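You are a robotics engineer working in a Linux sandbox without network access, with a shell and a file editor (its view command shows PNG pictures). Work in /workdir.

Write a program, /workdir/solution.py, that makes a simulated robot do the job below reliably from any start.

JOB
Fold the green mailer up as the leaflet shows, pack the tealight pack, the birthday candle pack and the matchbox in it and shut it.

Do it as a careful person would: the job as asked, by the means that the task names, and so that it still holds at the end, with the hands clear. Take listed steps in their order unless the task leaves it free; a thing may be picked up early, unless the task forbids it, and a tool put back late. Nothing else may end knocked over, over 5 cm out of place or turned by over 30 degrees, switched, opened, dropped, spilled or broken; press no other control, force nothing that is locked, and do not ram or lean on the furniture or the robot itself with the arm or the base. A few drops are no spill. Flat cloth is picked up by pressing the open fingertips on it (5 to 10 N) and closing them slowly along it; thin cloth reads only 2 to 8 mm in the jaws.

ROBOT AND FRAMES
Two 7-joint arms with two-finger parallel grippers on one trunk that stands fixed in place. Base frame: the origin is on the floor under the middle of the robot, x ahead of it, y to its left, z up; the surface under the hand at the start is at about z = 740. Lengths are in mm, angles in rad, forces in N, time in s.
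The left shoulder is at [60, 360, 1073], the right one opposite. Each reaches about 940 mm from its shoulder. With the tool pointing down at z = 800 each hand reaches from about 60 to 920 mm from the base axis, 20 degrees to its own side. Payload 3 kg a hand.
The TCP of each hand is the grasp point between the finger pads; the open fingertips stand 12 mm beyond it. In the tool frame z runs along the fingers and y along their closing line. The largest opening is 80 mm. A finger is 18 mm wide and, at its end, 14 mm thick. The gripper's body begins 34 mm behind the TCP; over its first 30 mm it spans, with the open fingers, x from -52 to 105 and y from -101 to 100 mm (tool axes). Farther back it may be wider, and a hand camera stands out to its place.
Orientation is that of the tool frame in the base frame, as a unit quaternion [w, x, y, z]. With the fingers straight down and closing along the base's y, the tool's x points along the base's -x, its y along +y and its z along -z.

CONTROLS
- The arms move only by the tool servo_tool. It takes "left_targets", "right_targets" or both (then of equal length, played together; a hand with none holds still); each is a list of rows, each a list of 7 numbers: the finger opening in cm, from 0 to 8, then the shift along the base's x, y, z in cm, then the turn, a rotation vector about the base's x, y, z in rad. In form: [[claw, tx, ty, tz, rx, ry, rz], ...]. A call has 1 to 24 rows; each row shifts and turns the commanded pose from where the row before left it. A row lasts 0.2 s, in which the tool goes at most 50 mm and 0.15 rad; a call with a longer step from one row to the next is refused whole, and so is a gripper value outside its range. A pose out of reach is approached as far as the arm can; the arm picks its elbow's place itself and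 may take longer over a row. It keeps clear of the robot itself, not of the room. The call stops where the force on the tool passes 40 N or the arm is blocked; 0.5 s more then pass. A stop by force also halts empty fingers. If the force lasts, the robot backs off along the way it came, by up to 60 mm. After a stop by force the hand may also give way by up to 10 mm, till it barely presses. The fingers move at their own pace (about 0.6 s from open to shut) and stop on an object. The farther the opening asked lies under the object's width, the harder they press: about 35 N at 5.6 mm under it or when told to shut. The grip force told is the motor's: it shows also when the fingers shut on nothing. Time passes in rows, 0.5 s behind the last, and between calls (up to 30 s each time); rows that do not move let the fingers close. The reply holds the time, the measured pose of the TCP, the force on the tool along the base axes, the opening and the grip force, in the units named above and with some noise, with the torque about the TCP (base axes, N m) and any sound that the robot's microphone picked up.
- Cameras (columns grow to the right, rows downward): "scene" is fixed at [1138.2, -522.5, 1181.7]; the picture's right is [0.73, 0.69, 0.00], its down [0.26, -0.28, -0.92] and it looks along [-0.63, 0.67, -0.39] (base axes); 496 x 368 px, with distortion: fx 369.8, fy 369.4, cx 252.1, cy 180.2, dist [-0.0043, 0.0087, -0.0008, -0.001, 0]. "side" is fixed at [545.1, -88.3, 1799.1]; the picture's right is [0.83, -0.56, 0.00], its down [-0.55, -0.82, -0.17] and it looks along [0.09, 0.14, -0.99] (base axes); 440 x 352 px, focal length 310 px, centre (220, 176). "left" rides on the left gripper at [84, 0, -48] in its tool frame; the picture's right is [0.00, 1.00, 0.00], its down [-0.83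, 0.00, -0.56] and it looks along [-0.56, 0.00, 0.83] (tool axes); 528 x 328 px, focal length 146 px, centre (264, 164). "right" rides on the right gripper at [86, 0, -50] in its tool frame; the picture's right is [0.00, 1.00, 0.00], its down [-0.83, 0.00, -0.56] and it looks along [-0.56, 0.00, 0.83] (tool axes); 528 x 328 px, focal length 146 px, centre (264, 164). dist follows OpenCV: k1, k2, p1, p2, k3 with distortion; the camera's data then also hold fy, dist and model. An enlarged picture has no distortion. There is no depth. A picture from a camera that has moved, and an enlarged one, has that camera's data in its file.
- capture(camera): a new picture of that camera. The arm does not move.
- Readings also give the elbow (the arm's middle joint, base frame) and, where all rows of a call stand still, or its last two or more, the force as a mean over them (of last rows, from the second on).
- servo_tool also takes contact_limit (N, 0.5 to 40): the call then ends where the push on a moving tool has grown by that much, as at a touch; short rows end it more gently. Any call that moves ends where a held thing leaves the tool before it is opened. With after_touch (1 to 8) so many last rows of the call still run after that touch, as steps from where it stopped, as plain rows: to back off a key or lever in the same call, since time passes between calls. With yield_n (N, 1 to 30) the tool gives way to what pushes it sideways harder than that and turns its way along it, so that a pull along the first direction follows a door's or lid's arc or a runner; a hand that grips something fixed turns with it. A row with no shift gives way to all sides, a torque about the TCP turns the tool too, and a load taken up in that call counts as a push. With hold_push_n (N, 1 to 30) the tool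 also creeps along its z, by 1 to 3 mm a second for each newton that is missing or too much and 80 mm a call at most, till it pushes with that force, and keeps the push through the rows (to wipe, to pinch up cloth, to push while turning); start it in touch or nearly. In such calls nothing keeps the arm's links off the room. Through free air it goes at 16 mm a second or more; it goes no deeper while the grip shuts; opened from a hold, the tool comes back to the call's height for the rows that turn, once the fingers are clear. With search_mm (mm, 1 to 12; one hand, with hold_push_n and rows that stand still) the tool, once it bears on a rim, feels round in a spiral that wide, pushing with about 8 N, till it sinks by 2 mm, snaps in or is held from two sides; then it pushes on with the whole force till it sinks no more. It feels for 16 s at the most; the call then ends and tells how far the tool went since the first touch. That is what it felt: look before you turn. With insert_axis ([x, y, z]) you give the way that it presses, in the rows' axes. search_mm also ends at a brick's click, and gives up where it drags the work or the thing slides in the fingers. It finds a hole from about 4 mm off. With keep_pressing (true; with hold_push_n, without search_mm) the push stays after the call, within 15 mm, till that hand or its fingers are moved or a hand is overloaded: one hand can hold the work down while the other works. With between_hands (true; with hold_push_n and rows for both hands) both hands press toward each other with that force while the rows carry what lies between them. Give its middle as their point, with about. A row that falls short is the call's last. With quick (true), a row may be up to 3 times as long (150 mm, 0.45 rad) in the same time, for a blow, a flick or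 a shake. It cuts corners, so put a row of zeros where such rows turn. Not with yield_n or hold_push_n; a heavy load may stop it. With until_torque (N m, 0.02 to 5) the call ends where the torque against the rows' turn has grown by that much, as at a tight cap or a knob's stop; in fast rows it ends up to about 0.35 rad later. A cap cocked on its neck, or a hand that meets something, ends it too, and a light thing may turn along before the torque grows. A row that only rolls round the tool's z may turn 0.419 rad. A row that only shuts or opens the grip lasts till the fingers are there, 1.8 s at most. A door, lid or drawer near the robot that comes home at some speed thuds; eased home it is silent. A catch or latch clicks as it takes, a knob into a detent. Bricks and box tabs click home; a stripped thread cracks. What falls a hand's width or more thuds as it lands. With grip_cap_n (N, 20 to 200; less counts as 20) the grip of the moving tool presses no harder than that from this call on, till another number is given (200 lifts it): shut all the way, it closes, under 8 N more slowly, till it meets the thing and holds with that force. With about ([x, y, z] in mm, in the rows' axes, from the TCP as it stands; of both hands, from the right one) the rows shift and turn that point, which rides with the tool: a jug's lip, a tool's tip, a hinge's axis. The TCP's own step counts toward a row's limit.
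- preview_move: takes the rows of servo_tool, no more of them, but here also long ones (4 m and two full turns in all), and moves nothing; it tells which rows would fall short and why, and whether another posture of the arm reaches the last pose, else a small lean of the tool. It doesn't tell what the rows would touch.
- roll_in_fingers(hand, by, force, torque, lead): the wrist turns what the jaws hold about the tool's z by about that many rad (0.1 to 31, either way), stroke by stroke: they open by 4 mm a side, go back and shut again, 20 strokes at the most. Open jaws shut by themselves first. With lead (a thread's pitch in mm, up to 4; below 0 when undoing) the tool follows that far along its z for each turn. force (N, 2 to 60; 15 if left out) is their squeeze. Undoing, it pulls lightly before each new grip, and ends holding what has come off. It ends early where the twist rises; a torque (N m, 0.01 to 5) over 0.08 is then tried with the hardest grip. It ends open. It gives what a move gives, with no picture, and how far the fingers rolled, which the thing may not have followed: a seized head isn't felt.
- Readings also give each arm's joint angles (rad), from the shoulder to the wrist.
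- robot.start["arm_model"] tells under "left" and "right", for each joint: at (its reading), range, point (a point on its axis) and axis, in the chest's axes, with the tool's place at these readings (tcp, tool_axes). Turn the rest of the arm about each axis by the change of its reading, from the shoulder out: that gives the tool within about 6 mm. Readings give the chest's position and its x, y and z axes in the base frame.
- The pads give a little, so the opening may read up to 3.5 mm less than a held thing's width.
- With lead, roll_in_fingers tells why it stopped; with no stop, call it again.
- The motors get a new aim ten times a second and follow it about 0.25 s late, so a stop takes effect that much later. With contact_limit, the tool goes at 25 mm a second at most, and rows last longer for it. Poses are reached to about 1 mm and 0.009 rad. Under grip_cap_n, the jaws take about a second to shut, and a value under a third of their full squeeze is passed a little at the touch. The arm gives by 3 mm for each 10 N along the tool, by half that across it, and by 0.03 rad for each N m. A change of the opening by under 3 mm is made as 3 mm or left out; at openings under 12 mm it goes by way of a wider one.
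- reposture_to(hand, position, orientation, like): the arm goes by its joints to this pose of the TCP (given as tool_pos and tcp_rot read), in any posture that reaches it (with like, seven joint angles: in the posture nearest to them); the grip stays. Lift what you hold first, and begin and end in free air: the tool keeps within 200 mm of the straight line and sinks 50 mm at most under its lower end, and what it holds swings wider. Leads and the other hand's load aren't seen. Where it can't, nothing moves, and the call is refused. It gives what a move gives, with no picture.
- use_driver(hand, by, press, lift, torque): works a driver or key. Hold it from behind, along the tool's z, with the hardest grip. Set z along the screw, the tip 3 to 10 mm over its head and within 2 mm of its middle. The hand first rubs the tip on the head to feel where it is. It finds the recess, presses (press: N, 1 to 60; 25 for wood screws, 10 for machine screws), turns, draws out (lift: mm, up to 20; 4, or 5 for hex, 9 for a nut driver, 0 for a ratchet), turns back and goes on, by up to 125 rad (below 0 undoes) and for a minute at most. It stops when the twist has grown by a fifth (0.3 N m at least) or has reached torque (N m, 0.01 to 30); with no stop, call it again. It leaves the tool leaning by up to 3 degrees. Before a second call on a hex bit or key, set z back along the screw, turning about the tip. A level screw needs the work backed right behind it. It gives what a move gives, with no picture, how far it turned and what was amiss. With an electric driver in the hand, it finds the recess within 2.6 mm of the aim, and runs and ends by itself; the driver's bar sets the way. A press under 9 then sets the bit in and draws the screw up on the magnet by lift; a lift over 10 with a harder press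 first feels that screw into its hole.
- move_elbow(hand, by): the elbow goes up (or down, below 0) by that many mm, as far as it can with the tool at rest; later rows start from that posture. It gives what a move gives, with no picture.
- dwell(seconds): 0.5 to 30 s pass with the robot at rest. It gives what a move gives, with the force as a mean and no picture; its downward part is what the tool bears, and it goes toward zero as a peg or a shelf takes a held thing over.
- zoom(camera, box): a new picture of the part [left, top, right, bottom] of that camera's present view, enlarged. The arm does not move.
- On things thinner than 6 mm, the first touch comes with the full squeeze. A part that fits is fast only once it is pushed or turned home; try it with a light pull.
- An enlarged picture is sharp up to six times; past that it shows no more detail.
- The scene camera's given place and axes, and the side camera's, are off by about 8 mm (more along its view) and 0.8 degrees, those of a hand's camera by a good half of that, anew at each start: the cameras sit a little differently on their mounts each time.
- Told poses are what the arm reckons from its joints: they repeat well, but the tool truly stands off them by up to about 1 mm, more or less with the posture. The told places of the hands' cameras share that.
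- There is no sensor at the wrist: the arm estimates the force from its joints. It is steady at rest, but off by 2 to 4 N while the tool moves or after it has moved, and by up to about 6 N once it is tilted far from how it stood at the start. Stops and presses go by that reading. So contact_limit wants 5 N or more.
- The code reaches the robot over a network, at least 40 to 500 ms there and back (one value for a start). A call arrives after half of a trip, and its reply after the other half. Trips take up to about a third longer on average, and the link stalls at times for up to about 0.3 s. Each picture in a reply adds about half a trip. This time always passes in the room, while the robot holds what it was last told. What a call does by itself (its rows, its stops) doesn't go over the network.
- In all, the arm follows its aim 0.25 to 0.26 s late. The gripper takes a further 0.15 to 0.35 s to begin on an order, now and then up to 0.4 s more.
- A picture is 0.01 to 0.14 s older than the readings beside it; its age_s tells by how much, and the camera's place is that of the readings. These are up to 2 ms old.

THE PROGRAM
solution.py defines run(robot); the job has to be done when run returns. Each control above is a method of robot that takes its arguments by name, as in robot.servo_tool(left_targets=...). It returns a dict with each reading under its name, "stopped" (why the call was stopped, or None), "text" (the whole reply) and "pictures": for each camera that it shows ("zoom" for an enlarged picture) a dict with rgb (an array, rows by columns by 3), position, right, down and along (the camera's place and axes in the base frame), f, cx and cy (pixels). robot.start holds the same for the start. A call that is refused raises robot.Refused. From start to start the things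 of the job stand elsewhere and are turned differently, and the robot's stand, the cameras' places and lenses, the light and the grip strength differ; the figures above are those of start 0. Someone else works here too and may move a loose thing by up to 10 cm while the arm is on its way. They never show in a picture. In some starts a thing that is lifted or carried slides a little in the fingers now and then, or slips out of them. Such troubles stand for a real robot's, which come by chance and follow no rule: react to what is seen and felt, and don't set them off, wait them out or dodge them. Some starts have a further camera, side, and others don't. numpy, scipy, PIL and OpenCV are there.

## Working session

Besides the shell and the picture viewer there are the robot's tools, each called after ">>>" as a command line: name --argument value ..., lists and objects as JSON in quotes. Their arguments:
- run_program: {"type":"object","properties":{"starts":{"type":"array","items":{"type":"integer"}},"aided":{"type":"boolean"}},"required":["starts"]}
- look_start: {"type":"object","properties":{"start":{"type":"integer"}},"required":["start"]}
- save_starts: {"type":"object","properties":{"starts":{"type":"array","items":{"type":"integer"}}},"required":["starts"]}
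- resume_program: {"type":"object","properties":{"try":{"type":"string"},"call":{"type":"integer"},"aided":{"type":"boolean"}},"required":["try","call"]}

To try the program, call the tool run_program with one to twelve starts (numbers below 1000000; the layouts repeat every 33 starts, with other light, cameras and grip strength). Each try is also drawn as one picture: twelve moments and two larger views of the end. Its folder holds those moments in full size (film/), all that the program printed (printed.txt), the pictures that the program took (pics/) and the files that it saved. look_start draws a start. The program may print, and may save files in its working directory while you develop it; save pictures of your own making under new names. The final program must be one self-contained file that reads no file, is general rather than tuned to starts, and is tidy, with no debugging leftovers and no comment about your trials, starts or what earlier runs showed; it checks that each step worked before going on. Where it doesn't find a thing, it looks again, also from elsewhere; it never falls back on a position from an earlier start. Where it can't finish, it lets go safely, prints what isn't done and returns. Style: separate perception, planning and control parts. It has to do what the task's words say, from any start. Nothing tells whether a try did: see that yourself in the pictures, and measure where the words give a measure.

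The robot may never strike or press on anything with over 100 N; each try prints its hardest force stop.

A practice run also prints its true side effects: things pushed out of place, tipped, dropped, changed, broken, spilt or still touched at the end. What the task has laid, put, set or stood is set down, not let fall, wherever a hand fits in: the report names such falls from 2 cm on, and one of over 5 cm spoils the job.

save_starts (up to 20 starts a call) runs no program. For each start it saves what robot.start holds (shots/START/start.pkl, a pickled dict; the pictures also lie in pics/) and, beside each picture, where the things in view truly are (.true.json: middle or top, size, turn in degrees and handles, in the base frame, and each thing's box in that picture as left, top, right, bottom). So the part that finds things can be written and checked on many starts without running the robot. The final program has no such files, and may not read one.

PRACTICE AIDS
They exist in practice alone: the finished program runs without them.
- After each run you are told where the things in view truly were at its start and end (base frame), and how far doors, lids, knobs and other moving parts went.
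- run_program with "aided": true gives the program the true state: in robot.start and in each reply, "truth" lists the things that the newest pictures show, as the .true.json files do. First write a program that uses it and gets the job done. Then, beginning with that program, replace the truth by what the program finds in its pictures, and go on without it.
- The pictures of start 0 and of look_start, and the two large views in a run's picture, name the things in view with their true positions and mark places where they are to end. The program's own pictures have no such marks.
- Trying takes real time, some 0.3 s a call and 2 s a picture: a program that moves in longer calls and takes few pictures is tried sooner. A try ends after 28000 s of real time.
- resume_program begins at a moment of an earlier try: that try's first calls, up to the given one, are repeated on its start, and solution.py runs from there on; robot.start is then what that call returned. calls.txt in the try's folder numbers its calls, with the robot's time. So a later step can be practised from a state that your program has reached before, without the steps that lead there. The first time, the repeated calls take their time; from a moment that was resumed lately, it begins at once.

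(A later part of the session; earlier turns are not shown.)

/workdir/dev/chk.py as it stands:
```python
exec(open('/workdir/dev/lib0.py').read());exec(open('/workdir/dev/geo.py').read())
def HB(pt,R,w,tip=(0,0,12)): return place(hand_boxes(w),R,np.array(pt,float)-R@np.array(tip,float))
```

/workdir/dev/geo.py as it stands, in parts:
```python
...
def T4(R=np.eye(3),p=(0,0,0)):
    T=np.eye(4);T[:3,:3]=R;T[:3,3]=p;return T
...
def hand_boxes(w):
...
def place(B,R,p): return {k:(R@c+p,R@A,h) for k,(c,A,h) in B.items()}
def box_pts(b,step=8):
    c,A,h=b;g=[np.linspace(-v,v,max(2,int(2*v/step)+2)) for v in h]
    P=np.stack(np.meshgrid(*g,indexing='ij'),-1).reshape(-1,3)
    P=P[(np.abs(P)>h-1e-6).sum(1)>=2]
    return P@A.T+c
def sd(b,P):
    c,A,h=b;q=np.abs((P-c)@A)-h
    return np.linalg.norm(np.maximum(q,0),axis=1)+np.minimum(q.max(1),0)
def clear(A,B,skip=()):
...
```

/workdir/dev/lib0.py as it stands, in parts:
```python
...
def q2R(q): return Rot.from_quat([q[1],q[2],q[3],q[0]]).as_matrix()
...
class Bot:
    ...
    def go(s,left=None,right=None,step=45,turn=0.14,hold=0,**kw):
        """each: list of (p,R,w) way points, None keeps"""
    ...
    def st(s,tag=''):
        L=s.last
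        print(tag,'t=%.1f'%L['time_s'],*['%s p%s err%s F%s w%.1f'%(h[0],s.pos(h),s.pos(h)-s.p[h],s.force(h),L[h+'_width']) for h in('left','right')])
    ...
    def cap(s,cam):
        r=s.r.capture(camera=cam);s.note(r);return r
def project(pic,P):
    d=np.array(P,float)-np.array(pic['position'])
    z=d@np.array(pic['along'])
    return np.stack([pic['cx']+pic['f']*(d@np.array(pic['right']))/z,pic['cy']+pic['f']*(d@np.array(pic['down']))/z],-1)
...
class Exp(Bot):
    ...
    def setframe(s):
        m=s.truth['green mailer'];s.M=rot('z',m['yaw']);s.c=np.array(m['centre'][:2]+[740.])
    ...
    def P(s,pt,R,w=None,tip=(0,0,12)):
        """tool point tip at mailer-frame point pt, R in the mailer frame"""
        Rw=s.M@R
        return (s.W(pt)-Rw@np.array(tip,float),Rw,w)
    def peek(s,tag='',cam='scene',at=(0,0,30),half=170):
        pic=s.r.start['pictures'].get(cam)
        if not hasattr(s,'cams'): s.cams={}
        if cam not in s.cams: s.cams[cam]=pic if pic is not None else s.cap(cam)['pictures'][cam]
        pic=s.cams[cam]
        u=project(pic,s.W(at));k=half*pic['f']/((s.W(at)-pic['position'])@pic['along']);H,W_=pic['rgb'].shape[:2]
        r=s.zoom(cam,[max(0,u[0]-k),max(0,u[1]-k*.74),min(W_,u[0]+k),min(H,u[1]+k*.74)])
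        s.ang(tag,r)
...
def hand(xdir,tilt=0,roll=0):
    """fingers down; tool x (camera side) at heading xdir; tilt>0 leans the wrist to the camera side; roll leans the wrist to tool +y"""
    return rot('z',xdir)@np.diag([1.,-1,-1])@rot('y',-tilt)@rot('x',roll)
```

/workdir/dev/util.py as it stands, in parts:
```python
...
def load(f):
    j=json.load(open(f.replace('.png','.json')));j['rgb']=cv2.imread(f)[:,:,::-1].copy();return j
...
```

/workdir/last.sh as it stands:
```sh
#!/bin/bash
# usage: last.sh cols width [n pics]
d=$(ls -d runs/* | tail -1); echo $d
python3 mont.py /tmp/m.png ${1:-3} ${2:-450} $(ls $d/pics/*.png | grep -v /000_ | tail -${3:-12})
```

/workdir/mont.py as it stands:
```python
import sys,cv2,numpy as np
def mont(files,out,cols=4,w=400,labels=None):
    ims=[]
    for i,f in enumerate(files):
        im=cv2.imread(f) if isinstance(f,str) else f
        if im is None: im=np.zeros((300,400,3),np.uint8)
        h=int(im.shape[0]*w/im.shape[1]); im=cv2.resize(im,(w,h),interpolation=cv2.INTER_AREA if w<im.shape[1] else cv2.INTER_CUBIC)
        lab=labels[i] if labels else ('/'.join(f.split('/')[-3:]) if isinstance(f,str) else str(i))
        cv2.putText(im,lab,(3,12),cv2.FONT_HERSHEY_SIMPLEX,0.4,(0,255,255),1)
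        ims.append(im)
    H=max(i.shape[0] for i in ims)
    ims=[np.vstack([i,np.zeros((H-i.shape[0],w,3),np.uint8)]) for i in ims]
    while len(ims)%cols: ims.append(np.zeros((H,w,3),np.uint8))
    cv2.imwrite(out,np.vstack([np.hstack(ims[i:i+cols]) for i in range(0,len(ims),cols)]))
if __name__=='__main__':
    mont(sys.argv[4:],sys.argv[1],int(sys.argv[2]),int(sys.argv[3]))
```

View /tmp/m.png

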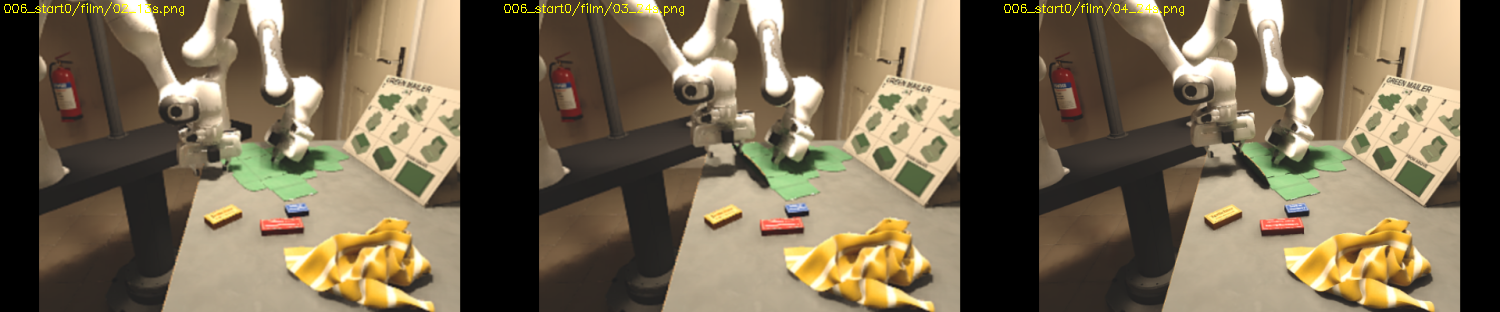

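```bash
cd /workdir; cat > dev/kin.py <<'E'
class Kin:
    """forward and inverse kinematics of one arm, and spheres round its links"""
    def __init__(s,start,h):
        m=start['arm_model'][h];C=np.array(start['chest axes'],float).T;o=np.array(start['chest position'],float)
        s.h=h;s.q0=np.array(m['at']);s.lim=np.array(m['range'])
        s.pt=np.array(m['point'])@C.T+o;s.ax=np.array(m['axis'])@C.T;s.ax/=np.linalg.norm(s.ax,axis=1)[:,None]
        s.tool=T4(Rot.from_matrix(C@np.array(m['tool_axes']).T).as_matrix(),C@np.array(m['tcp'])+o)
        s.K=np.array([np.cross(np.eye(3),a) for a in s.ax]);s.K2=s.K@s.K
        u=lambda v:v/np.linalg.norm(v)
        w=s.pt[5];f=s.ax[4]*np.sign(s.ax[4]@(w-s.pt[3]));side=s.ax[5]*(1 if h=='right' else -1)
        z=s.tool[:3,2];flange=s.tool[:3,3]-207*z
        S=[]
        for t in(0,100,200,280): S.append((2,s.pt[1]+u(s.pt[2]-s.pt[1])*t,70))
        e=s.ax[3]*(1 if h=='right' else -1)
        for t in(-55,0,55): S.append((3,s.pt[3]+e*t,66))
        for t in(330,280,230): S.append((4,w-f*t,60))
        for t,y,r in((180,25,58),(135,55,48),(90,78,42),(45,84,45),(0,84,50),(0,50,56)): S.append((4,w-f*t+side*y,r))
        for t in(0,44): S.append((5,w+u(flange-w)*t-side*5,56))
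        for t in(-38,0,35): S.append((5,flange+z*t,50))
        s.link=np.array([k for k,_,_ in S]);s.cen=np.array([c for _,c,_ in S]);s.rad=np.array([r for _,_,r in S],float)
    def chain(s,q):
        d=np.asarray(q)-s.q0;R=np.eye(3)+np.sin(d)[:,None,None]*s.K+(1-np.cos(d))[:,None,None]*s.K2
        T=np.eye(4);out=[]
        for i in range(7):
            T=T@T4(R[i],s.pt[i]-R[i]@s.pt[i]);out.append(T)
        return np.array(out)
    def spheres(s,q):
        T=s.chain(q)[s.link];return np.einsum('nij,nj->ni',T[:,:3,:3],s.cen)+T[:,:3,3],s.rad
    def jac(s,q):
        T=s.chain(q);E=T[-1]@s.tool
        a=np.einsum('nij,nj->ni',T[:,:3,:3],s.ax);p=np.einsum('nij,nj->ni',T[:,:3,:3],s.pt)+T[:,:3,3]
        return E,np.vstack([np.cross(a,E[:3,3]-p).T/300,a.T])
    def ik(s,p,R,q):
        q=np.array(q,float)
        for _ in range(60):
            E,J=s.jac(q);e=np.r_[(p-E[:3,3])/300,Rot.from_matrix(R@E[:3,:3].T).as_rotvec()];n=np.linalg.norm(e)
            if n<2e-3: return q,True
            q=np.clip(q+J.T@np.linalg.solve(J@J.T+1e-3*np.eye(6),e*min(1,0.25/n)),s.lim[:,0],s.lim[:,1])
        return q,False
E
echo "exec(open('/workdir/dev/kin.py').read())" >> dev/chk.py
python3 - <<'E'
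exec(open('/workdir/dev/chk.py').read())
import pickle
from mont import mont
ims=[]
for s,cam in((0,'side'),(7,'side'),(9,'scene'),(13,'side'),(3,'scene'),(12,'side')):
    d=pickle.load(open(f'shots/{s}/start.pkl','rb'));pic=d['pictures'][cam];im=cv2.resize(pic['rgb'][:,:,::-1],None,fx=2,fy=2)
    im=(255*(im/255.)**1.3).astype(np.uint8)
    for h in('left','right'):
        k=Kin(d,h);c,r=k.spheres(d[h+'_joint angles'])
        for ci,ri in zip(c,r):
            u=project(pic,ci)*2;cv2.circle(im,(int(u[0]),int(u[1])),int(2*ri*pic['f']/((ci-pic['position'])@pic['along'])),(0,0,255),1)
        for b in place(hand_boxes(80),q2R(d[h+'_tcp_rot']),np.array(d[h+'_tool_pos'])).values():
            for u in project(pic,box_pts(b,4))*2: cv2.circle(im,(int(u[0]),int(u[1])),0,(255,0,0),1)
    ims.append(im)
mont(ims,'/tmp/m.png',3,560)
E
```

```text
(no output)
```

View /tmp/m.png

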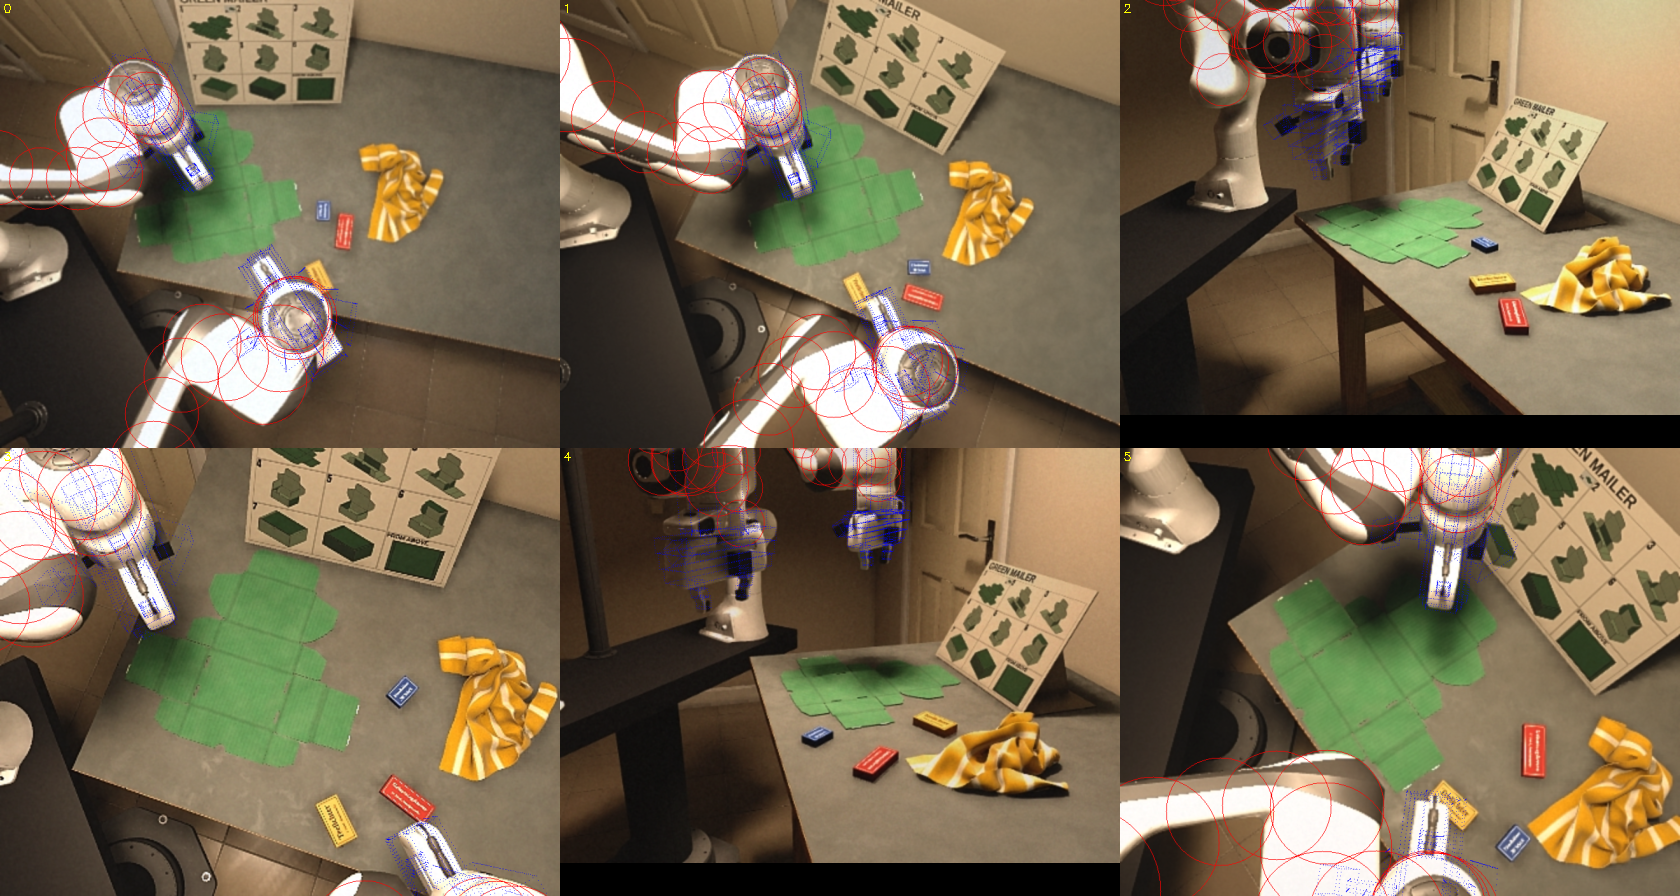

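```bash
cd /workdir; python3 - <<'E'
s=open('dev/kin.py').read()
s=s.replace("""        for t,y,r in((180,25,58),(135,55,48),(90,78,42),(45,84,45),(0,84,50),(0,50,56)): S.append((4,w-f*t+side*y,r))
        for t in(0,44): S.append((5,w+u(flange-w)*t-side*5,56))
""","""        for t,y,r in((180,25,58),(135,58,50),(90,85,42),(55,92,40),(0,55,56)): S.append((4,w-f*t+side*y,r))
        g=np.cross(f,side)
        for a in(f,-f,g,-g): S.append((4,w+a*20+side*100,35))
        for t,y in((0,5),(0,-35),(44,-25)): S.append((5,w+u(flange-w)*t+side*y,56))
""")
open('dev/kin.py','w').write(s)
E
cat > dev/e4.py <<'E'
def run(robot):
    b=Exp(robot)
    RH=hand(90,12)
    RP=hand(180)
    tip=(0,54,12);x=20
    cs=lambda t:(math.cos(math.radians(t)),math.sin(math.radians(t)))
    pk=lambda t:b.peek(t,at=(0,-70,30),half=130)
    b.go(left=b.P((0,45,100),RH,0),right=b.P((x,-135,100),RP,80,tip))
    b.go(left=b.P((0,45,15),RH,0),right=b.P((x,-130,10),RP,80,tip))
    b.go(left=b.P((0,45,-2),RH,0),right=b.P((x,-130,-0.5),RP,80,tip),step=5,hold=2);b.st()
    b.go(right=b.P((x,-119,-0.5),RP,80,tip),step=3,hold=2);pk('pushed')
    for a in (10,20,40,60):
        b.go(right=[b.P((x,-59-60*cs(t)[0],60*cs(t)[1]-t/10),RP,80,tip) for t in (a-7,a-3,a)],hold=1);pk('a%d'%a)
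    b.go(right=b.P((x,-135,30),RP,80,tip),hold=1)
    b.go(left=[b.P((0,45,30),RH,0),b.P((0,190,30),RH,0),b.P((0,190,8),RH,0)])
    b.go(left=b.P((0,190,-2),RH,0),step=5);pk('rel');b.setframe()
    def at(a):
        c,s=cs(a)
        if a<90: return b.P((x,-59-62*c-1.5*s,1.5+64*s-13),RP,80,tip)
        return b.P((x,-59-51*c-1.5*s,1.5+51*s-1.5*c),RP,80,tip)
    for top in (90,110,130,150,165):
        b.go(right=[at(a) for a in range(20,top+1,10)]+[at(top)],hold=3);pk('at%d'%top)
        b.go(right=[at(a) for a in range(top,15,-10)],hold=1);pk('rel')
E
cat dev/lib0.py dev/e4.py > solution.py
```

```text
(no output)
```

>>> run_program --starts '[0]' --aided true

```text
start 0: the program ran to its end; ended at 55 s after 37 calls; force stops 1, the hardest at 40 N; side effects: none; picture: runs/007_start0/film.png
truly, at the start (base frame, mm): green mailer middle [518.0, 186.0, 741.0], turned -23.0 degrees; tealight pack middle [647.0, -114.0, 749.0], turned 82.0 degrees; green mailer inside top [519.0, 190.0, 743.0], turned -23.0 degrees; birthday candle pack middle [774.0, -51.0, 748.0], turned -132.0 degrees; matchbox middle [760.0, 27.0, 748.0], turned -127.0 degrees; green mailer back wall middle [553.0, 270.0, 741.0], turned to -0.0 degrees (shut 90.0, open 0.0); green mailer left back ear middle [450.0, 312.0, 741.0], turned to 0.0 degrees (shut 90.0, open 0.0); green mailer lid middle [588.0, 353.0, 741.0], turned to -0.0 degrees (shut 90.0, open 0.0); green mailer right back ear middle [655.0, 226.0, 741.0], turned to 0.0 degrees (shut 90.0, open 0.0); green mailer left outer wall middle [406.0, 233.0, 741.0], turned to -0.0 degrees (shut 90.0, open 0.0); green mailer left lid wing middle [495.0, 393.0, 741.0], turned to 0.0 degrees (shut 90.0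, open 0.0); green mailer right outer wall middle [629.0, 139.0, 741.0], turned to -0.0 degrees (shut 90.0, open 0.0); green mailer right lid wing middle [681.0, 315.0, 741.0], turned to 0.0 degrees (shut 90.0, open 0.0); green mailer left wall top middle [373.0, 246.0, 741.0], turned to 0.0 degrees (shut 90.0, open 0.0); green mailer front wall middle [483.0, 102.0, 741.0], turned to 0.0 degrees (shut 90.0, open 0.0); green mailer right wall top middle [663.0, 125.0, 741.0], turned to 0.0 degrees (shut 90.0, open 0.0)
truly, at the end (base frame, mm): green mailer middle [524.0, 197.0, 742.0], turned -22.0 degrees; tealight pack middle [647.0, -114.0, 749.0], turned 82.0 degrees; green mailer inside top [525.0, 201.0, 743.0], turned -22.0 degrees; birthday candle pack middle [774.0, -51.0, 748.0], turned -132.0 degrees; matchbox middle [760.0, 27.0, 748.0], turned -127.0 degrees; green mailer lid middle [592.0, 365.0, 741.0], turned to 0.0 degrees (shut 90.0, open 0.0); green mailer tuck flap middle [625.0, 445.0, 742.0], turned to 0.0 degrees (shut 90.0, open 0.0); green mailer front wall middle [489.0, 113.0, 745.0], turned to 5.7 degrees (shut 90.0, open 0.0); green mailer back wall middle [558.0, 282.0, 742.0], turned to -0.0 degrees (shut 90.0, open 0.0); green mailer right lid wing middle [686.0, 327.0, 742.0], turned to 0.0 degrees (shut 90.0, open 0.0); green mailer left lid wing middle [499.0, 404.0, 742.0], turned to 0.0 degrees (shut 90.0, open 0.0); green mailer right front ear middle [593.0, 72.0, 745.0], turned to -0.0 degrees (shut 90.0, open 0.0); green mailer right back ear middle [661.0, 239.0, 742.0], turned to 0.1 degrees (shut 90.0, open 0.0); green mailer left back ear middle [455.0, 322.0, 742.0], turned to 0.1 degrees (shut 90.0, open 0.0); green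 mailer left front ear middle [387.0, 156.0, 745.0], turned to -0.0 degrees (shut 90.0, open 0.0); green mailer right outer wall middle [636.0, 151.0, 742.0], turned to 0.1 degrees (shut 90.0, open 0.0)
truly, parts that move: green mailer back wall turns from 90 (shut) to 0 (open) degrees: -0 at the start, -0 to 5.5 on the way, -0 at the end; green mailer left back ear turns from 90 (shut) to 0 (open) degrees: 0 at the start, 0 to 0.1 on the way, 0.1 at the end; green mailer lid turns from 90 (shut) to 0 (open) degrees: -0 at the start, -0 to 0.2 on the way, 0 at the end; green mailer right back ear turns from 90 (shut) to 0 (open) degrees: 0 at the start, 0 to 0.1 on the way, 0.1 at the end; green mailer left outer wall turns from 90 (shut) to 0 (open) degrees: -0 at the start, -0 to 1.1 on the way, 0.1 at the end; green mailer left lid wing turns from 90 (shut) to 0 (open) degrees: 0 at the start, 0 to 0 on the way, 0 at the end; green mailer right outer wall turns from 90 (shut) to 0 (open) degrees: -0 at the start, -0 to 1.1 on the way, 0.1 at the end; green mailer right lid wing turns from 90 (shut) to 0 (open) degrees: 0 at the start, 0 to 0 on the way, 0 at the end
 t=6.8 l p[536.7 228.9 756.6] err[ 0.1 -0.8  6.9] F[-6.2  0.7 17.7] w0.0 r p[465.7   8.1 752.8] err[ 1.2 -0.7  1.3] F[ 1.1 -0.6  2.9] w80.0
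pushed |  | box (array([0., 0., 1.]), -23.0, 0) | FL [-4.8 -1.  16.8] FR [-0.5 -8.7  4. ]
a10 | B=1 F=3 | box (array([0.5, 1.3, 2. ]), -23.0, 1) | FL [-4.2  0.3 17. ] FR [ 0.6 -3.7 -0.7]
a20 | B=3 F=5 lo=1 ro=1 | box (array([1.1, 2.6, 5. ]), -23.0, 3) | FL [-1.6  1.4 16. ] FR [ 1.5 -7.7 -0.9]
a40 | B=6 F=12 lo=1 ro=1 | box (array([0.8, 5.8, 7. ]), -22.0, 5) | FL [-2.9  7.4 16.3] FR [  3.  -13.9  -0.2]
STOP stopped in row 2 (left hand): the force on the tool passed its limit at 40 N (the readings are from after the stop); the commanded pose is now the measured one
a60 | F=6 | box (array([ 1.2, 12.5,  2. ]), -22.0, 0) | FL [-0.1  0.6 -0.4] FR [ 0.2 -0.8 -0.6]
rel | F=6 | box (array([ 1.2, 12.5,  2. ]), -22.0, 0) | FL [ 0.3 -0.6 -1.1] FR [ 0.7 -2.  -0.2]
at90 | F=6 | box (array([0., 0., 2.]), -22.0, 0) | FL [ 0.4 -0.6 -1. ] FR [ 1.   0.7 -0.2]
rel | F=6 | box (array([0., 0., 2.]), -22.0, 0) | FL [ 0.4 -0.5 -1.1] FR [1.1 0.9 0. ]
at110 | F=6 | box (array([0., 0., 2.]), -22.0, 0) | FL [ 0.5 -0.8 -0.6] FR [-0.3 -2.   0.1]
rel | F=6 | box (array([0., 0., 2.]), -22.0, 0) | FL [ 0.3 -0.8 -0.6] FR [ 0.5 -1.7 -0.4]
at130 | F=6 | box (array([0., 0., 2.]), -22.0, 0) | FL [ 0.5 -0.9 -0.6] FR [ 0.7 -1.4 -1.3]
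rel | F=6 | box (array([0., 0., 2.]), -22.0, 0) | FL [ 0.5 -0.9 -0.7] FR [-0.4 -1.4 -1.4]
at150 | F=6 | box (array([0., 0., 2.]), -22.0, 0) | FL [ 0.6 -0.9 -0.6] FR [ 1.3 -1.8 -1.6]
rel | F=6 | box (array([0., 0., 2.]), -22.0, 0) | FL [ 0.4 -0.7 -0.8] FR [-0.4 -0.1  0.5]
at165 | F=6 | box (array([0., 0., 2.]), -22.0, 0) | FL [ 0.5 -1.  -0.8] FR [-0.5 -0.3 -0.9]
rel | F=6 | box (array([0., 0., 2.]), -22.0, 0) | FL [ 0.2 -1.  -1. ] FR [-1.3  0.3  0.1]
```

```bash
cd /workdir; ./last.sh 4 330 16
```

```text
runs/007_start0
```

View /tmp/m.png

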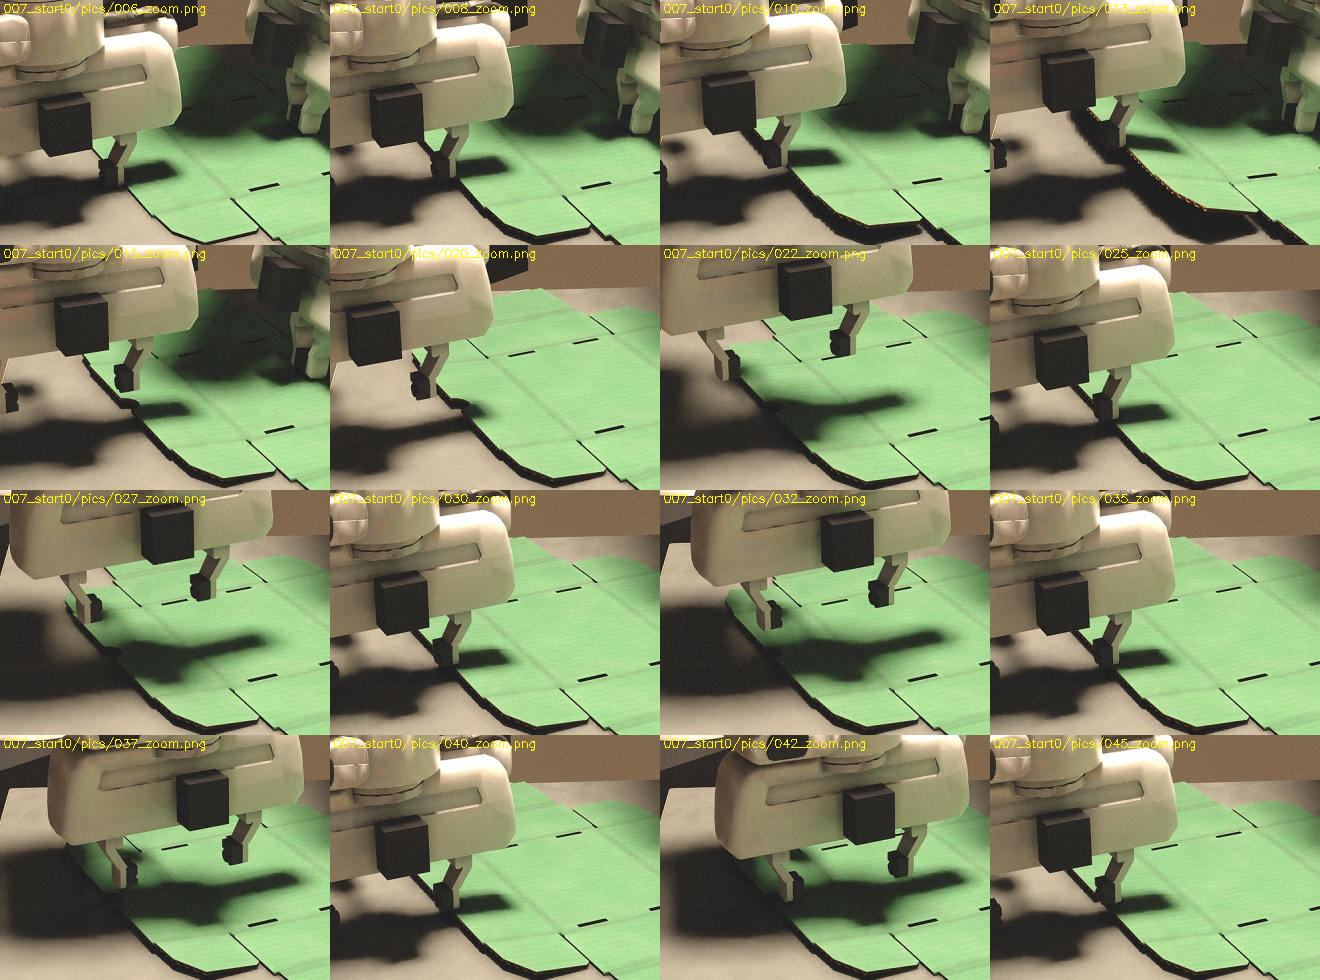

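```bash
cd /workdir; cat > dev/exp.py <<'E'
def hand_boxes_h(h,w):
    B=hand_boxes(w)
    if h=='left':
        S=np.diag([1.,-1,1]);B={k:((S@c,S@A@S,hh) if k in('nose','plug') else (c,A,hh)) for k,(c,A,hh) in B.items()}
    return B
def pair_clear(kin,q,w):
    S={h:kin[h].spheres(q[h]) for h in q};H={}
    for h in q:
        E=kin[h].jac(q[h])[0];H[h]=place(hand_boxes_h(h,w[h]),E[:3,:3],E[:3,3])
    (a,ra),(b,rb)=S['left'],S['right']
    d=(np.linalg.norm(a[:,None]-b[None],axis=2)-ra[:,None]-rb[None]).min()
    d2=min((sd(bx,S[o][0])-S[o][1]).min() for h,o in(('left','right'),('right','left')) for bx in H[h].values())
    return round(float(d)),round(float(d2)),clear(H['left'],H['right'])
class X(Exp):
    def __init__(s,robot):
        super().__init__(robot);s.kin={h:Kin(robot.start,h) for h in('left','right')}
    def q(s,h): return np.array(s.last[h+'_joint angles'])
    def cl(s): return pair_clear(s.kin,{h:s.q(h) for h in s.kin},{h:s.last[h+'_width'] for h in s.kin})
    def go(s,*a,**k):
        r=super().go(*a,**k)
        if r['stopped'] and 'contact_limit' not in k:
            print(s.cl(),s.q('left').round(2).tolist(),s.q('right').round(2).tolist());s.peek('stopped');s.cap('scene');raise Halt()
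        return r
    def ang(s,tag,r):
        super().ang(tag+' cl%s'%(s.cl(),),r)
class Halt(Exception): pass
cs=lambda t:(math.cos(math.radians(t)),math.sin(math.radians(t)))
def run(robot):
    try: main(X(robot))
    except Halt: pass
E
cat > mk.sh <<'E'
#!/bin/bash
cd /workdir; cat dev/lib0.py dev/geo.py dev/kin.py dev/exp.py "$@" > solution.py
E
chmod +x mk.sh
cat > dev/e4.py <<'E'
def main(b):
    RH=hand(270,-38);th=(-9,0,12)
    RP=hand(180)
    tip=(0,54,12);x=25
    pk=lambda t:b.peek(t,at=(0,-70,30),half=130)
    b.go(left=b.P((-25,15,100),RH,60,th),right=b.P((x,-135,100),RP,80,tip));print(b.cl(),b.q('left'))
    b.go(left=b.P((-25,15,15),RH,60,th),right=b.P((x,-130,10),RP,80,tip));print(b.cl())
    b.go(left=b.P((-25,15,-2),RH,60,th),right=b.P((x,-130,-0.5),RP,80,tip),step=5,hold=2);b.st()
    b.go(right=b.P((x,-119,-0.5),RP,80,tip),step=3,hold=2);pk('pushed')
    for a in (10,20,40,60):
        b.go(right=[b.P((x,-59-60*cs(t)[0],60*cs(t)[1]-t/10),RP,80,tip) for t in (a-7,a-3,a)],hold=1);pk('a%d'%a)
    b.go(right=b.P((x,-135,30),RP,80,tip),hold=1);pk('rel');b.setframe()
    def at(a):
        c,s=cs(a)
        if a<90: return b.P((x,-59-63*c-1.5*s,1.5+64*s-13),RP,80,tip)
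        return b.P((x,-59-51*c-1.5*s,1.5+51*s-1.5*c),RP,80,tip)
    for top in (90,110,130,150,165):
        b.go(right=[at(a) for a in range(20,top+1,10)]+[at(top)],hold=3);pk('at%d'%top)
        b.go(right=[at(a) for a in range(top,15,-10)],hold=1);pk('rel')
E
./mk.sh dev/e4.py
```

```text
(no output)
```

>>> run_program --starts '[0]' --aided true

```text
start 0: the program ran to its end; ended at 52 s after 35 calls; force stops 0; side effects: parcel is still touched; picture: runs/008_start0/film.png
truly, at the start (base frame, mm): green mailer middle [518.0, 186.0, 741.0], turned -23.0 degrees; tealight pack middle [647.0, -114.0, 749.0], turned 82.0 degrees; green mailer inside top [519.0, 190.0, 743.0], turned -23.0 degrees; birthday candle pack middle [774.0, -51.0, 748.0], turned -132.0 degrees; matchbox middle [760.0, 27.0, 748.0], turned -127.0 degrees; green mailer back wall middle [553.0, 270.0, 741.0], turned to -0.0 degrees (shut 90.0, open 0.0); green mailer left back ear middle [450.0, 312.0, 741.0], turned to 0.0 degrees (shut 90.0, open 0.0); green mailer lid middle [588.0, 353.0, 741.0], turned to -0.0 degrees (shut 90.0, open 0.0); green mailer right back ear middle [655.0, 226.0, 741.0], turned to 0.0 degrees (shut 90.0, open 0.0); green mailer left outer wall middle [406.0, 233.0, 741.0], turned to -0.0 degrees (shut 90.0, open 0.0); green mailer left lid wing middle [495.0, 393.0, 741.0], turned to 0.0 degrees (shut 90.0, open 0.0); green mailer right outer wall middle [629.0, 139.0, 741.0], turned to -0.0 degrees (shut 90.0, open 0.0); green mailer right lid wing middle [681.0, 315.0, 741.0], turned to 0.0 degrees (shut 90.0, open 0.0); green mailer left wall top middle [373.0, 246.0, 741.0], turned to 0.0 degrees (shut 90.0, open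 0.0); green mailer front wall middle [483.0, 102.0, 741.0], turned to 0.0 degrees (shut 90.0, open 0.0); green mailer right wall top middle [663.0, 125.0, 741.0], turned to 0.0 degrees (shut 90.0, open 0.0)
truly, at the end (base frame, mm): green mailer middle [521.0, 193.0, 741.0], turned -21.0 degrees; tealight pack middle [647.0, -114.0, 749.0], turned 82.0 degrees; green mailer inside top [523.0, 197.0, 743.0], turned -21.0 degrees; birthday candle pack middle [774.0, -51.0, 748.0], turned -132.0 degrees; matchbox middle [760.0, 27.0, 748.0], turned -127.0 degrees; green mailer back wall middle [554.0, 279.0, 742.0], turned to 0.0 degrees (shut 90.0, open 0.0); green mailer front wall middle [488.0, 109.0, 745.0], turned to 7.1 degrees (shut 90.0, open 0.0); green mailer left outer wall middle [408.0, 237.0, 742.0], turned to 0.0 degrees (shut 90.0, open 0.0); green mailer left back ear middle [450.0, 318.0, 742.0], turned to 0.0 degrees (shut 90.0, open 0.0); green mailer right front ear middle [593.0, 69.0, 745.0], turned to 0.0 degrees (shut 90.0, open 0.0); green mailer left front ear middle [385.0, 150.0, 745.0], turned to -0.0 degrees (shut 90.0, open 0.0); green mailer left wall top middle [375.0, 250.0, 742.0], turned to -0.0 degrees (shut 90.0, open 0.0); green mailer right outer wall middle [634.0, 150.0, 742.0], turned to 0.0 degrees (shut 90.0, open 0.0); green mailer right back ear middle [657.0, 237.0, 742.0], turned to 0.0 degrees (shut 90.0, open 0.0); green mailer left inner wall middle [342.0, 263.0, 742.0], turned to -0.0 degrees (shut 90.0, open 0.0); green mailer lid middle [587.0, 363.0, 742.0], turned to -0.0 degrees (shut 90.0, open 0.0)
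truly, parts that move: green mailer back wall turns from 90 (shut) to 0 (open) degrees: -0 at the start, -0 to -0 on the way, 0 at the end; green mailer left back ear turns from 90 (shut) to 0 (open) degrees: 0 at the start, 0 to 0 on the way, 0 at the end; green mailer lid turns from 90 (shut) to 0 (open) degrees: -0 at the start, -0 to -0 on the way, -0 at the end; green mailer right back ear turns from 90 (shut) to 0 (open) degrees: 0 at the start, 0 to 0 on the way, 0 at the end; green mailer left outer wall turns from 90 (shut) to 0 (open) degrees: -0 at the start, -0 to -0 on the way, 0 at the end; green mailer left lid wing turns from 90 (shut) to 0 (open) degrees: 0 at the start, 0 to 0 on the way, 0 at the end; green mailer right outer wall turns from 90 (shut) to 0 (open) degrees: -0 at the start, -0 to 0.1 on the way, 0 at the end; green mailer right lid wing turns from 90 (shut) to 0 (open) degrees: 0 at the start, 0 to 0 on the way, 0 at the end
(129, 115, (49.2, 'cam', 'palm3')) [0.1 0.3 0.1 2.4 0.8 0.9 0.7]
(125, 109, (44.6, 'cam', 'palm3'))
 t=5.6 l p[501.2 209.6 758.1] err[ 0.2 -0.2  5.1] F[-4.4  1.  13.5] w60.1 r p[469.    7.  752.6] err[-0.1  0.1  1.1] F[-0.4 -1.5  3.6] w80.0
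pushed cl(118, 103, (37.5, 'cam', 'palm3')) |  | box (array([-0.4,  0.9,  1. ]), -23.0, 0) | FL [-3.2  0.6 12.3] FR [ -1.  -10.4   5.8]
a10 cl(116, 104, (36.4, 'cam', 'palm3')) | F=6 | box (array([0.1, 2.2, 1. ]), -22.0, 0) | FL [-2.5  2.1 12.1] FR [ 1.9 -3.3 -0.9]
a20 cl(113, 103, (33.6, 'cam', 'palm3')) | F=14 | box (array([0.1, 2.2, 1. ]), -22.0, 0) | FL [-2.5  2.2 12. ] FR [ 1.4 -6.3 -2.6]
a40 cl(105, 87, (27.1, 'cam', 'palm3')) | F=29 | box (array([0.3, 4.5, 1. ]), -22.0, 0) | FL [-0.6  5.3 10.5] FR [ 1.4 -9.6  0.4]
a60 cl(87, 63, (8.4, 'cam', 'palm3')) | F=9 | box (array([-0.4,  8.5,  1. ]), -21.0, 0) | FL [-1.3  5.  10.7] FR [ 0.7 -2.2 -0.6]
rel cl(133, 108, (53.3, 'cam', 'palm2')) | F=9 | box (array([-0.4,  8.5,  1. ]), -21.0, 0) | FL [-1.3  5.  11. ] FR [ 0.4 -1.  -0.4]
at90 cl(50, 33, (4.4, 'cam', 'palm3')) | F=7 | box (array([ 0.4, -0.9,  1. ]), -21.0, 0) | FL [-1.1  3.2 11.6] FR [ 1.9 -0.   1.3]
rel cl(107, 98, (27.9, 'cam', 'palm3')) | F=6 | box (array([ 0.4, -0.9,  1. ]), -21.0, 0) | FL [-1.3  3.5 11.6] FR [-0.2  1.4  0.8]
at110 cl(32, 22, (2.4, 'cam', 'palm3')) | F=7 | box (array([ 0.4, -0.9,  1. ]), -21.0, 0) | FL [-0.9  3.3 11.7] FR [ 0.7  0.2 -0.8]
rel cl(108, 98, (28.3, 'cam', 'palm3')) | F=6 | box (array([ 0.4, -0.9,  1. ]), -21.0, 0) | FL [-1.2  3.6 11.7] FR [-0.1 -1.5  2.5]
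at130 cl(16, 7, (2.1, 'cam', 'palm3')) | F=7 | box (array([ 0.4, -0.9,  1. ]), -21.0, 0) | FL [-1.1  3.5 11.7] FR [ 0.3 -2.  -0.9]
rel cl(106, 96, (26.4, 'cam', 'palm3')) | F=6 | box (array([ 0.4, -0.9,  1. ]), -21.0, 0) | FL [-0.9  3.4 11.6] FR [0.6 1.8 1.3]
at150 cl(3, -5, (-5.7, 'palm2', 'palm')) | F=7 | box (array([ 0.4, -0.9,  1. ]), -21.0, 0) | FL [-1.   3.5 11.5] FR [ 0.1 -1.6 -0.8]
rel cl(107, 98, (27.7, 'cam', 'palm3')) | F=6 | box (array([ 0.4, -0.9,  1. ]), -21.0, 0) | FL [-1.1  3.5 11.7] FR [1.1 0.8 0.3]
at165 cl(12, 2, (-8.0, 'palm2', 'palm')) | F=7 | box (array([ 0.4, -0.9,  1. ]), -21.0, 0) | FL [-0.2  5.3 10.2] FR [-1.1 -7.3  8.9]
rel cl(105, 95, (25.4, 'cam', 'palm3')) | F=7 | box (array([ 0.4, -0.9,  1. ]), -21.0, 0) | FL [-1.7  3.1 12. ] FR [ 1.3 -0.  -0.8]
```

```bash
cd /workdir; cat > dev/e5.py <<'E'
def main(b):
    RH=hand(270,-38);th=(-9,0,12)
    tip=(-9,0,12);x=0;w=60
    RP=lambda t:hand(270,t)
    pk=lambda t:b.peek(t,at=(0,-70,30),half=130)
    b.go(left=b.P((0,15,100),RH,60,th),right=b.P((x,-135,100),RP(0),w,tip));print(b.cl(),b.q('left'))
    b.go(left=b.P((0,15,15),RH,60,th),right=b.P((x,-130,10),RP(0),w,tip));print(b.cl())
    b.go(left=b.P((0,15,-2),RH,60,th),right=b.P((x,-130,-0.5),RP(0),w,tip),step=5,hold=2);b.st()
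    b.go(right=b.P((x,-119,-0.5),RP(0),w,tip),step=3,hold=2);pk('pushed')
    def at(a,pitch,dig=3.5,over=2):
        c,s=cs(a)
        return b.P((x,-59-(64-dig)*c-1.5*s,1.5+(64-dig)*s-1.5*c),RP(pitch),w,(-9,0,12-over))
    for a in (10,20,30,45,60):
        b.go(right=[at(t,min(t*1.5,35),over=t/6) for t in (a-7,a-3,a)],hold=1);pk('a%d'%a)
    b.go(right=at(75,35,0,12));pk('a75')
    b.go(right=[at(a,35,-2,12) for a in (60,45,30)],hold=1);pk('rel')
E
./mk.sh dev/e5.py
```

```text
(no output)
```

>>> run_program --starts '[0]' --aided true

```text
start 0: the program ran to its end; ended at 19 s after 19 calls; force stops 0; side effects: parcel is still touched; picture: runs/009_start0/film.png
truly, at the start (base frame, mm): green mailer middle [518.0, 186.0, 741.0], turned -23.0 degrees; tealight pack middle [647.0, -114.0, 749.0], turned 82.0 degrees; green mailer inside top [519.0, 190.0, 743.0], turned -23.0 degrees; birthday candle pack middle [774.0, -51.0, 748.0], turned -132.0 degrees; matchbox middle [760.0, 27.0, 748.0], turned -127.0 degrees; green mailer back wall middle [553.0, 270.0, 741.0], turned to -0.0 degrees (shut 90.0, open 0.0); green mailer left back ear middle [450.0, 312.0, 741.0], turned to 0.0 degrees (shut 90.0, open 0.0); green mailer lid middle [588.0, 353.0, 741.0], turned to -0.0 degrees (shut 90.0, open 0.0); green mailer right back ear middle [655.0, 226.0, 741.0], turned to 0.0 degrees (shut 90.0, open 0.0); green mailer left outer wall middle [406.0, 233.0, 741.0], turned to -0.0 degrees (shut 90.0, open 0.0); green mailer left lid wing middle [495.0, 393.0, 741.0], turned to 0.0 degrees (shut 90.0, open 0.0); green mailer right outer wall middle [629.0, 139.0, 741.0], turned to -0.0 degrees (shut 90.0, open 0.0); green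 mailer right lid wing middle [681.0, 315.0, 741.0], turned to 0.0 degrees (shut 90.0, open 0.0); green mailer left wall top middle [373.0, 246.0, 741.0], turned to 0.0 degrees (shut 90.0, open 0.0); green mailer front wall middle [483.0, 102.0, 741.0], turned to 0.0 degrees (shut 90.0, open 0.0); green mailer right wall top middle [663.0, 125.0, 741.0], turned to 0.0 degrees (shut 90.0, open 0.0)
truly, at the end (base frame, mm): green mailer middle [519.0, 188.0, 741.0], turned -23.0 degrees; tealight pack middle [647.0, -114.0, 749.0], turned 82.0 degrees; green mailer inside top [521.0, 191.0, 743.0], turned -23.0 degrees; birthday candle pack middle [774.0, -51.0, 748.0], turned -132.0 degrees; matchbox middle [760.0, 27.0, 748.0], turned -127.0 degrees; green mailer front wall middle [484.0, 103.0, 742.0], turned to 0.2 degrees (shut 90.0, open 0.0); green mailer back wall middle [555.0, 272.0, 742.0], turned to 0.0 degrees (shut 90.0, open 0.0); green mailer left front ear middle [382.0, 147.0, 742.0], turned to 0.0 degrees (shut 90.0, open 0.0); green mailer right front ear middle [587.0, 61.0, 742.0], turned to 0.0 degrees (shut 90.0, open 0.0); green mailer right outer wall middle [631.0, 141.0, 742.0], turned to 0.0 degrees (shut 90.0, open 0.0); green mailer left outer wall middle [408.0, 234.0, 742.0], turned to 0.0 degrees (shut 90.0, open 0.0); green mailer right back ear middle [657.0, 228.0, 742.0], turned to 0.0 degrees (shut 90.0, open 0.0); green mailer left back ear middle [452.0, 314.0, 742.0], turned to 0.0 degrees (shut 90.0, open 0.0); green mailer right wall top middle [664.0, 127.0, 742.0], turned to -0.0 degrees (shut 90.0, open 0.0); green mailer left wall top middle [375.0, 248.0, 742.0], turned to -0.0 degrees (shut 90.0, open 0.0); green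 mailer lid middle [589.0, 355.0, 742.0], turned to -0.0 degrees (shut 90.0, open 0.0)
truly, parts that move: green mailer back wall turns from 90 (shut) to 0 (open) degrees: -0 at the start, -0 to -0 on the way, 0 at the end; green mailer left back ear turns from 90 (shut) to 0 (open) degrees: 0 at the start, 0 to 0 on the way, 0 at the end; green mailer lid turns from 90 (shut) to 0 (open) degrees: -0 at the start, -0 to -0 on the way, -0 at the end; green mailer right back ear turns from 90 (shut) to 0 (open) degrees: 0 at the start, 0 to 0 on the way, 0 at the end; green mailer left outer wall turns from 90 (shut) to 0 (open) degrees: -0 at the start, -0 to -0 on the way, 0 at the end; green mailer left lid wing turns from 90 (shut) to 0 (open) degrees: 0 at the start, 0 to 0 on the way, 0 at the end; green mailer right outer wall turns from 90 (shut) to 0 (open) degrees: -0 at the start, -0 to -0 on the way, 0 at the end; green mailer right lid wing turns from 90 (shut) to 0 (open) degrees: 0 at the start, 0 to 0 on the way, 0 at the end
(82, 70, (37.0, 'cam', 'nose')) [0.1 0.3 0.1 2.3 0.8 0.9 0.7]
(83, 64, (33.6, 'cam', 'nose'))
 t=6.0 l p[524.  199.7 758.2] err[ 0.  -0.4  5.2] F[-4.6  0.1 13. ] w60.2 r p[464.   57.4 752.8] err[ 0.3 -0.6  1.3] F[ 0.1 -1.7  3.9] w60.1
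pushed cl(73, 56, (26.8, 'cam', 'nose')) |  | box (array([0.5, 1.3, 1. ]), -23.0, 0) | FL [-2.7  0.4 11.5] FR [ 0.6 -9.6  5.8]
a10 cl(131, 99, (50.3, 'cam', 'nose')) |  | box (array([0.1, 2.2, 1. ]), -23.0, 0) | FL [-2.7  1.6 11. ] FR [0.4 0.2 0. ]
a20 cl(172, 131, (73.6, 'cam', 'blk')) |  | box (array([0.1, 2.2, 1. ]), -23.0, 0) | FL [-2.1  0.9 11. ] FR [-1.1  0.4 -0.9]
a30 cl(179, 132, (69.3, 'cam', 'blk')) |  | box (array([0.1, 2.2, 1. ]), -23.0, 0) | FL [-2.6  1.2 11.5] FR [ 0.6  0.3 -0.5]
a45 cl(167, 118, (57.1, 'cam', 'blk')) |  | box (array([0.1, 2.2, 1. ]), -23.0, 0) | FL [-2.2  1.  11.3] FR [ 0.8  0.6 -0.4]
a60 cl(150, 101, (41.7, 'cam', 'blk')) |  | box (array([0.1, 2.2, 1. ]), -23.0, 0) | FL [-2.4  1.  11.3] FR [ 1.2 -1.6 -0.9]
a75 cl(135, 86, (27.9, 'cam', 'blk')) |  | box (array([0.1, 2.2, 1. ]), -23.0, 0) | FL [-1.8  0.6 11.6] FR [ 1.9 -0.7 -0.4]
rel cl(182, 136, (72.1, 'cam', 'blk')) |  | box (array([0.1, 2.2, 1. ]), -23.0, 0) | FL [-2.4  1.1 11.2] FR [ 0.4 -0.4  0. ]
```

```bash
cd /workdir; ./last.sh 4 330 16
```

```text
runs/009_start0
```

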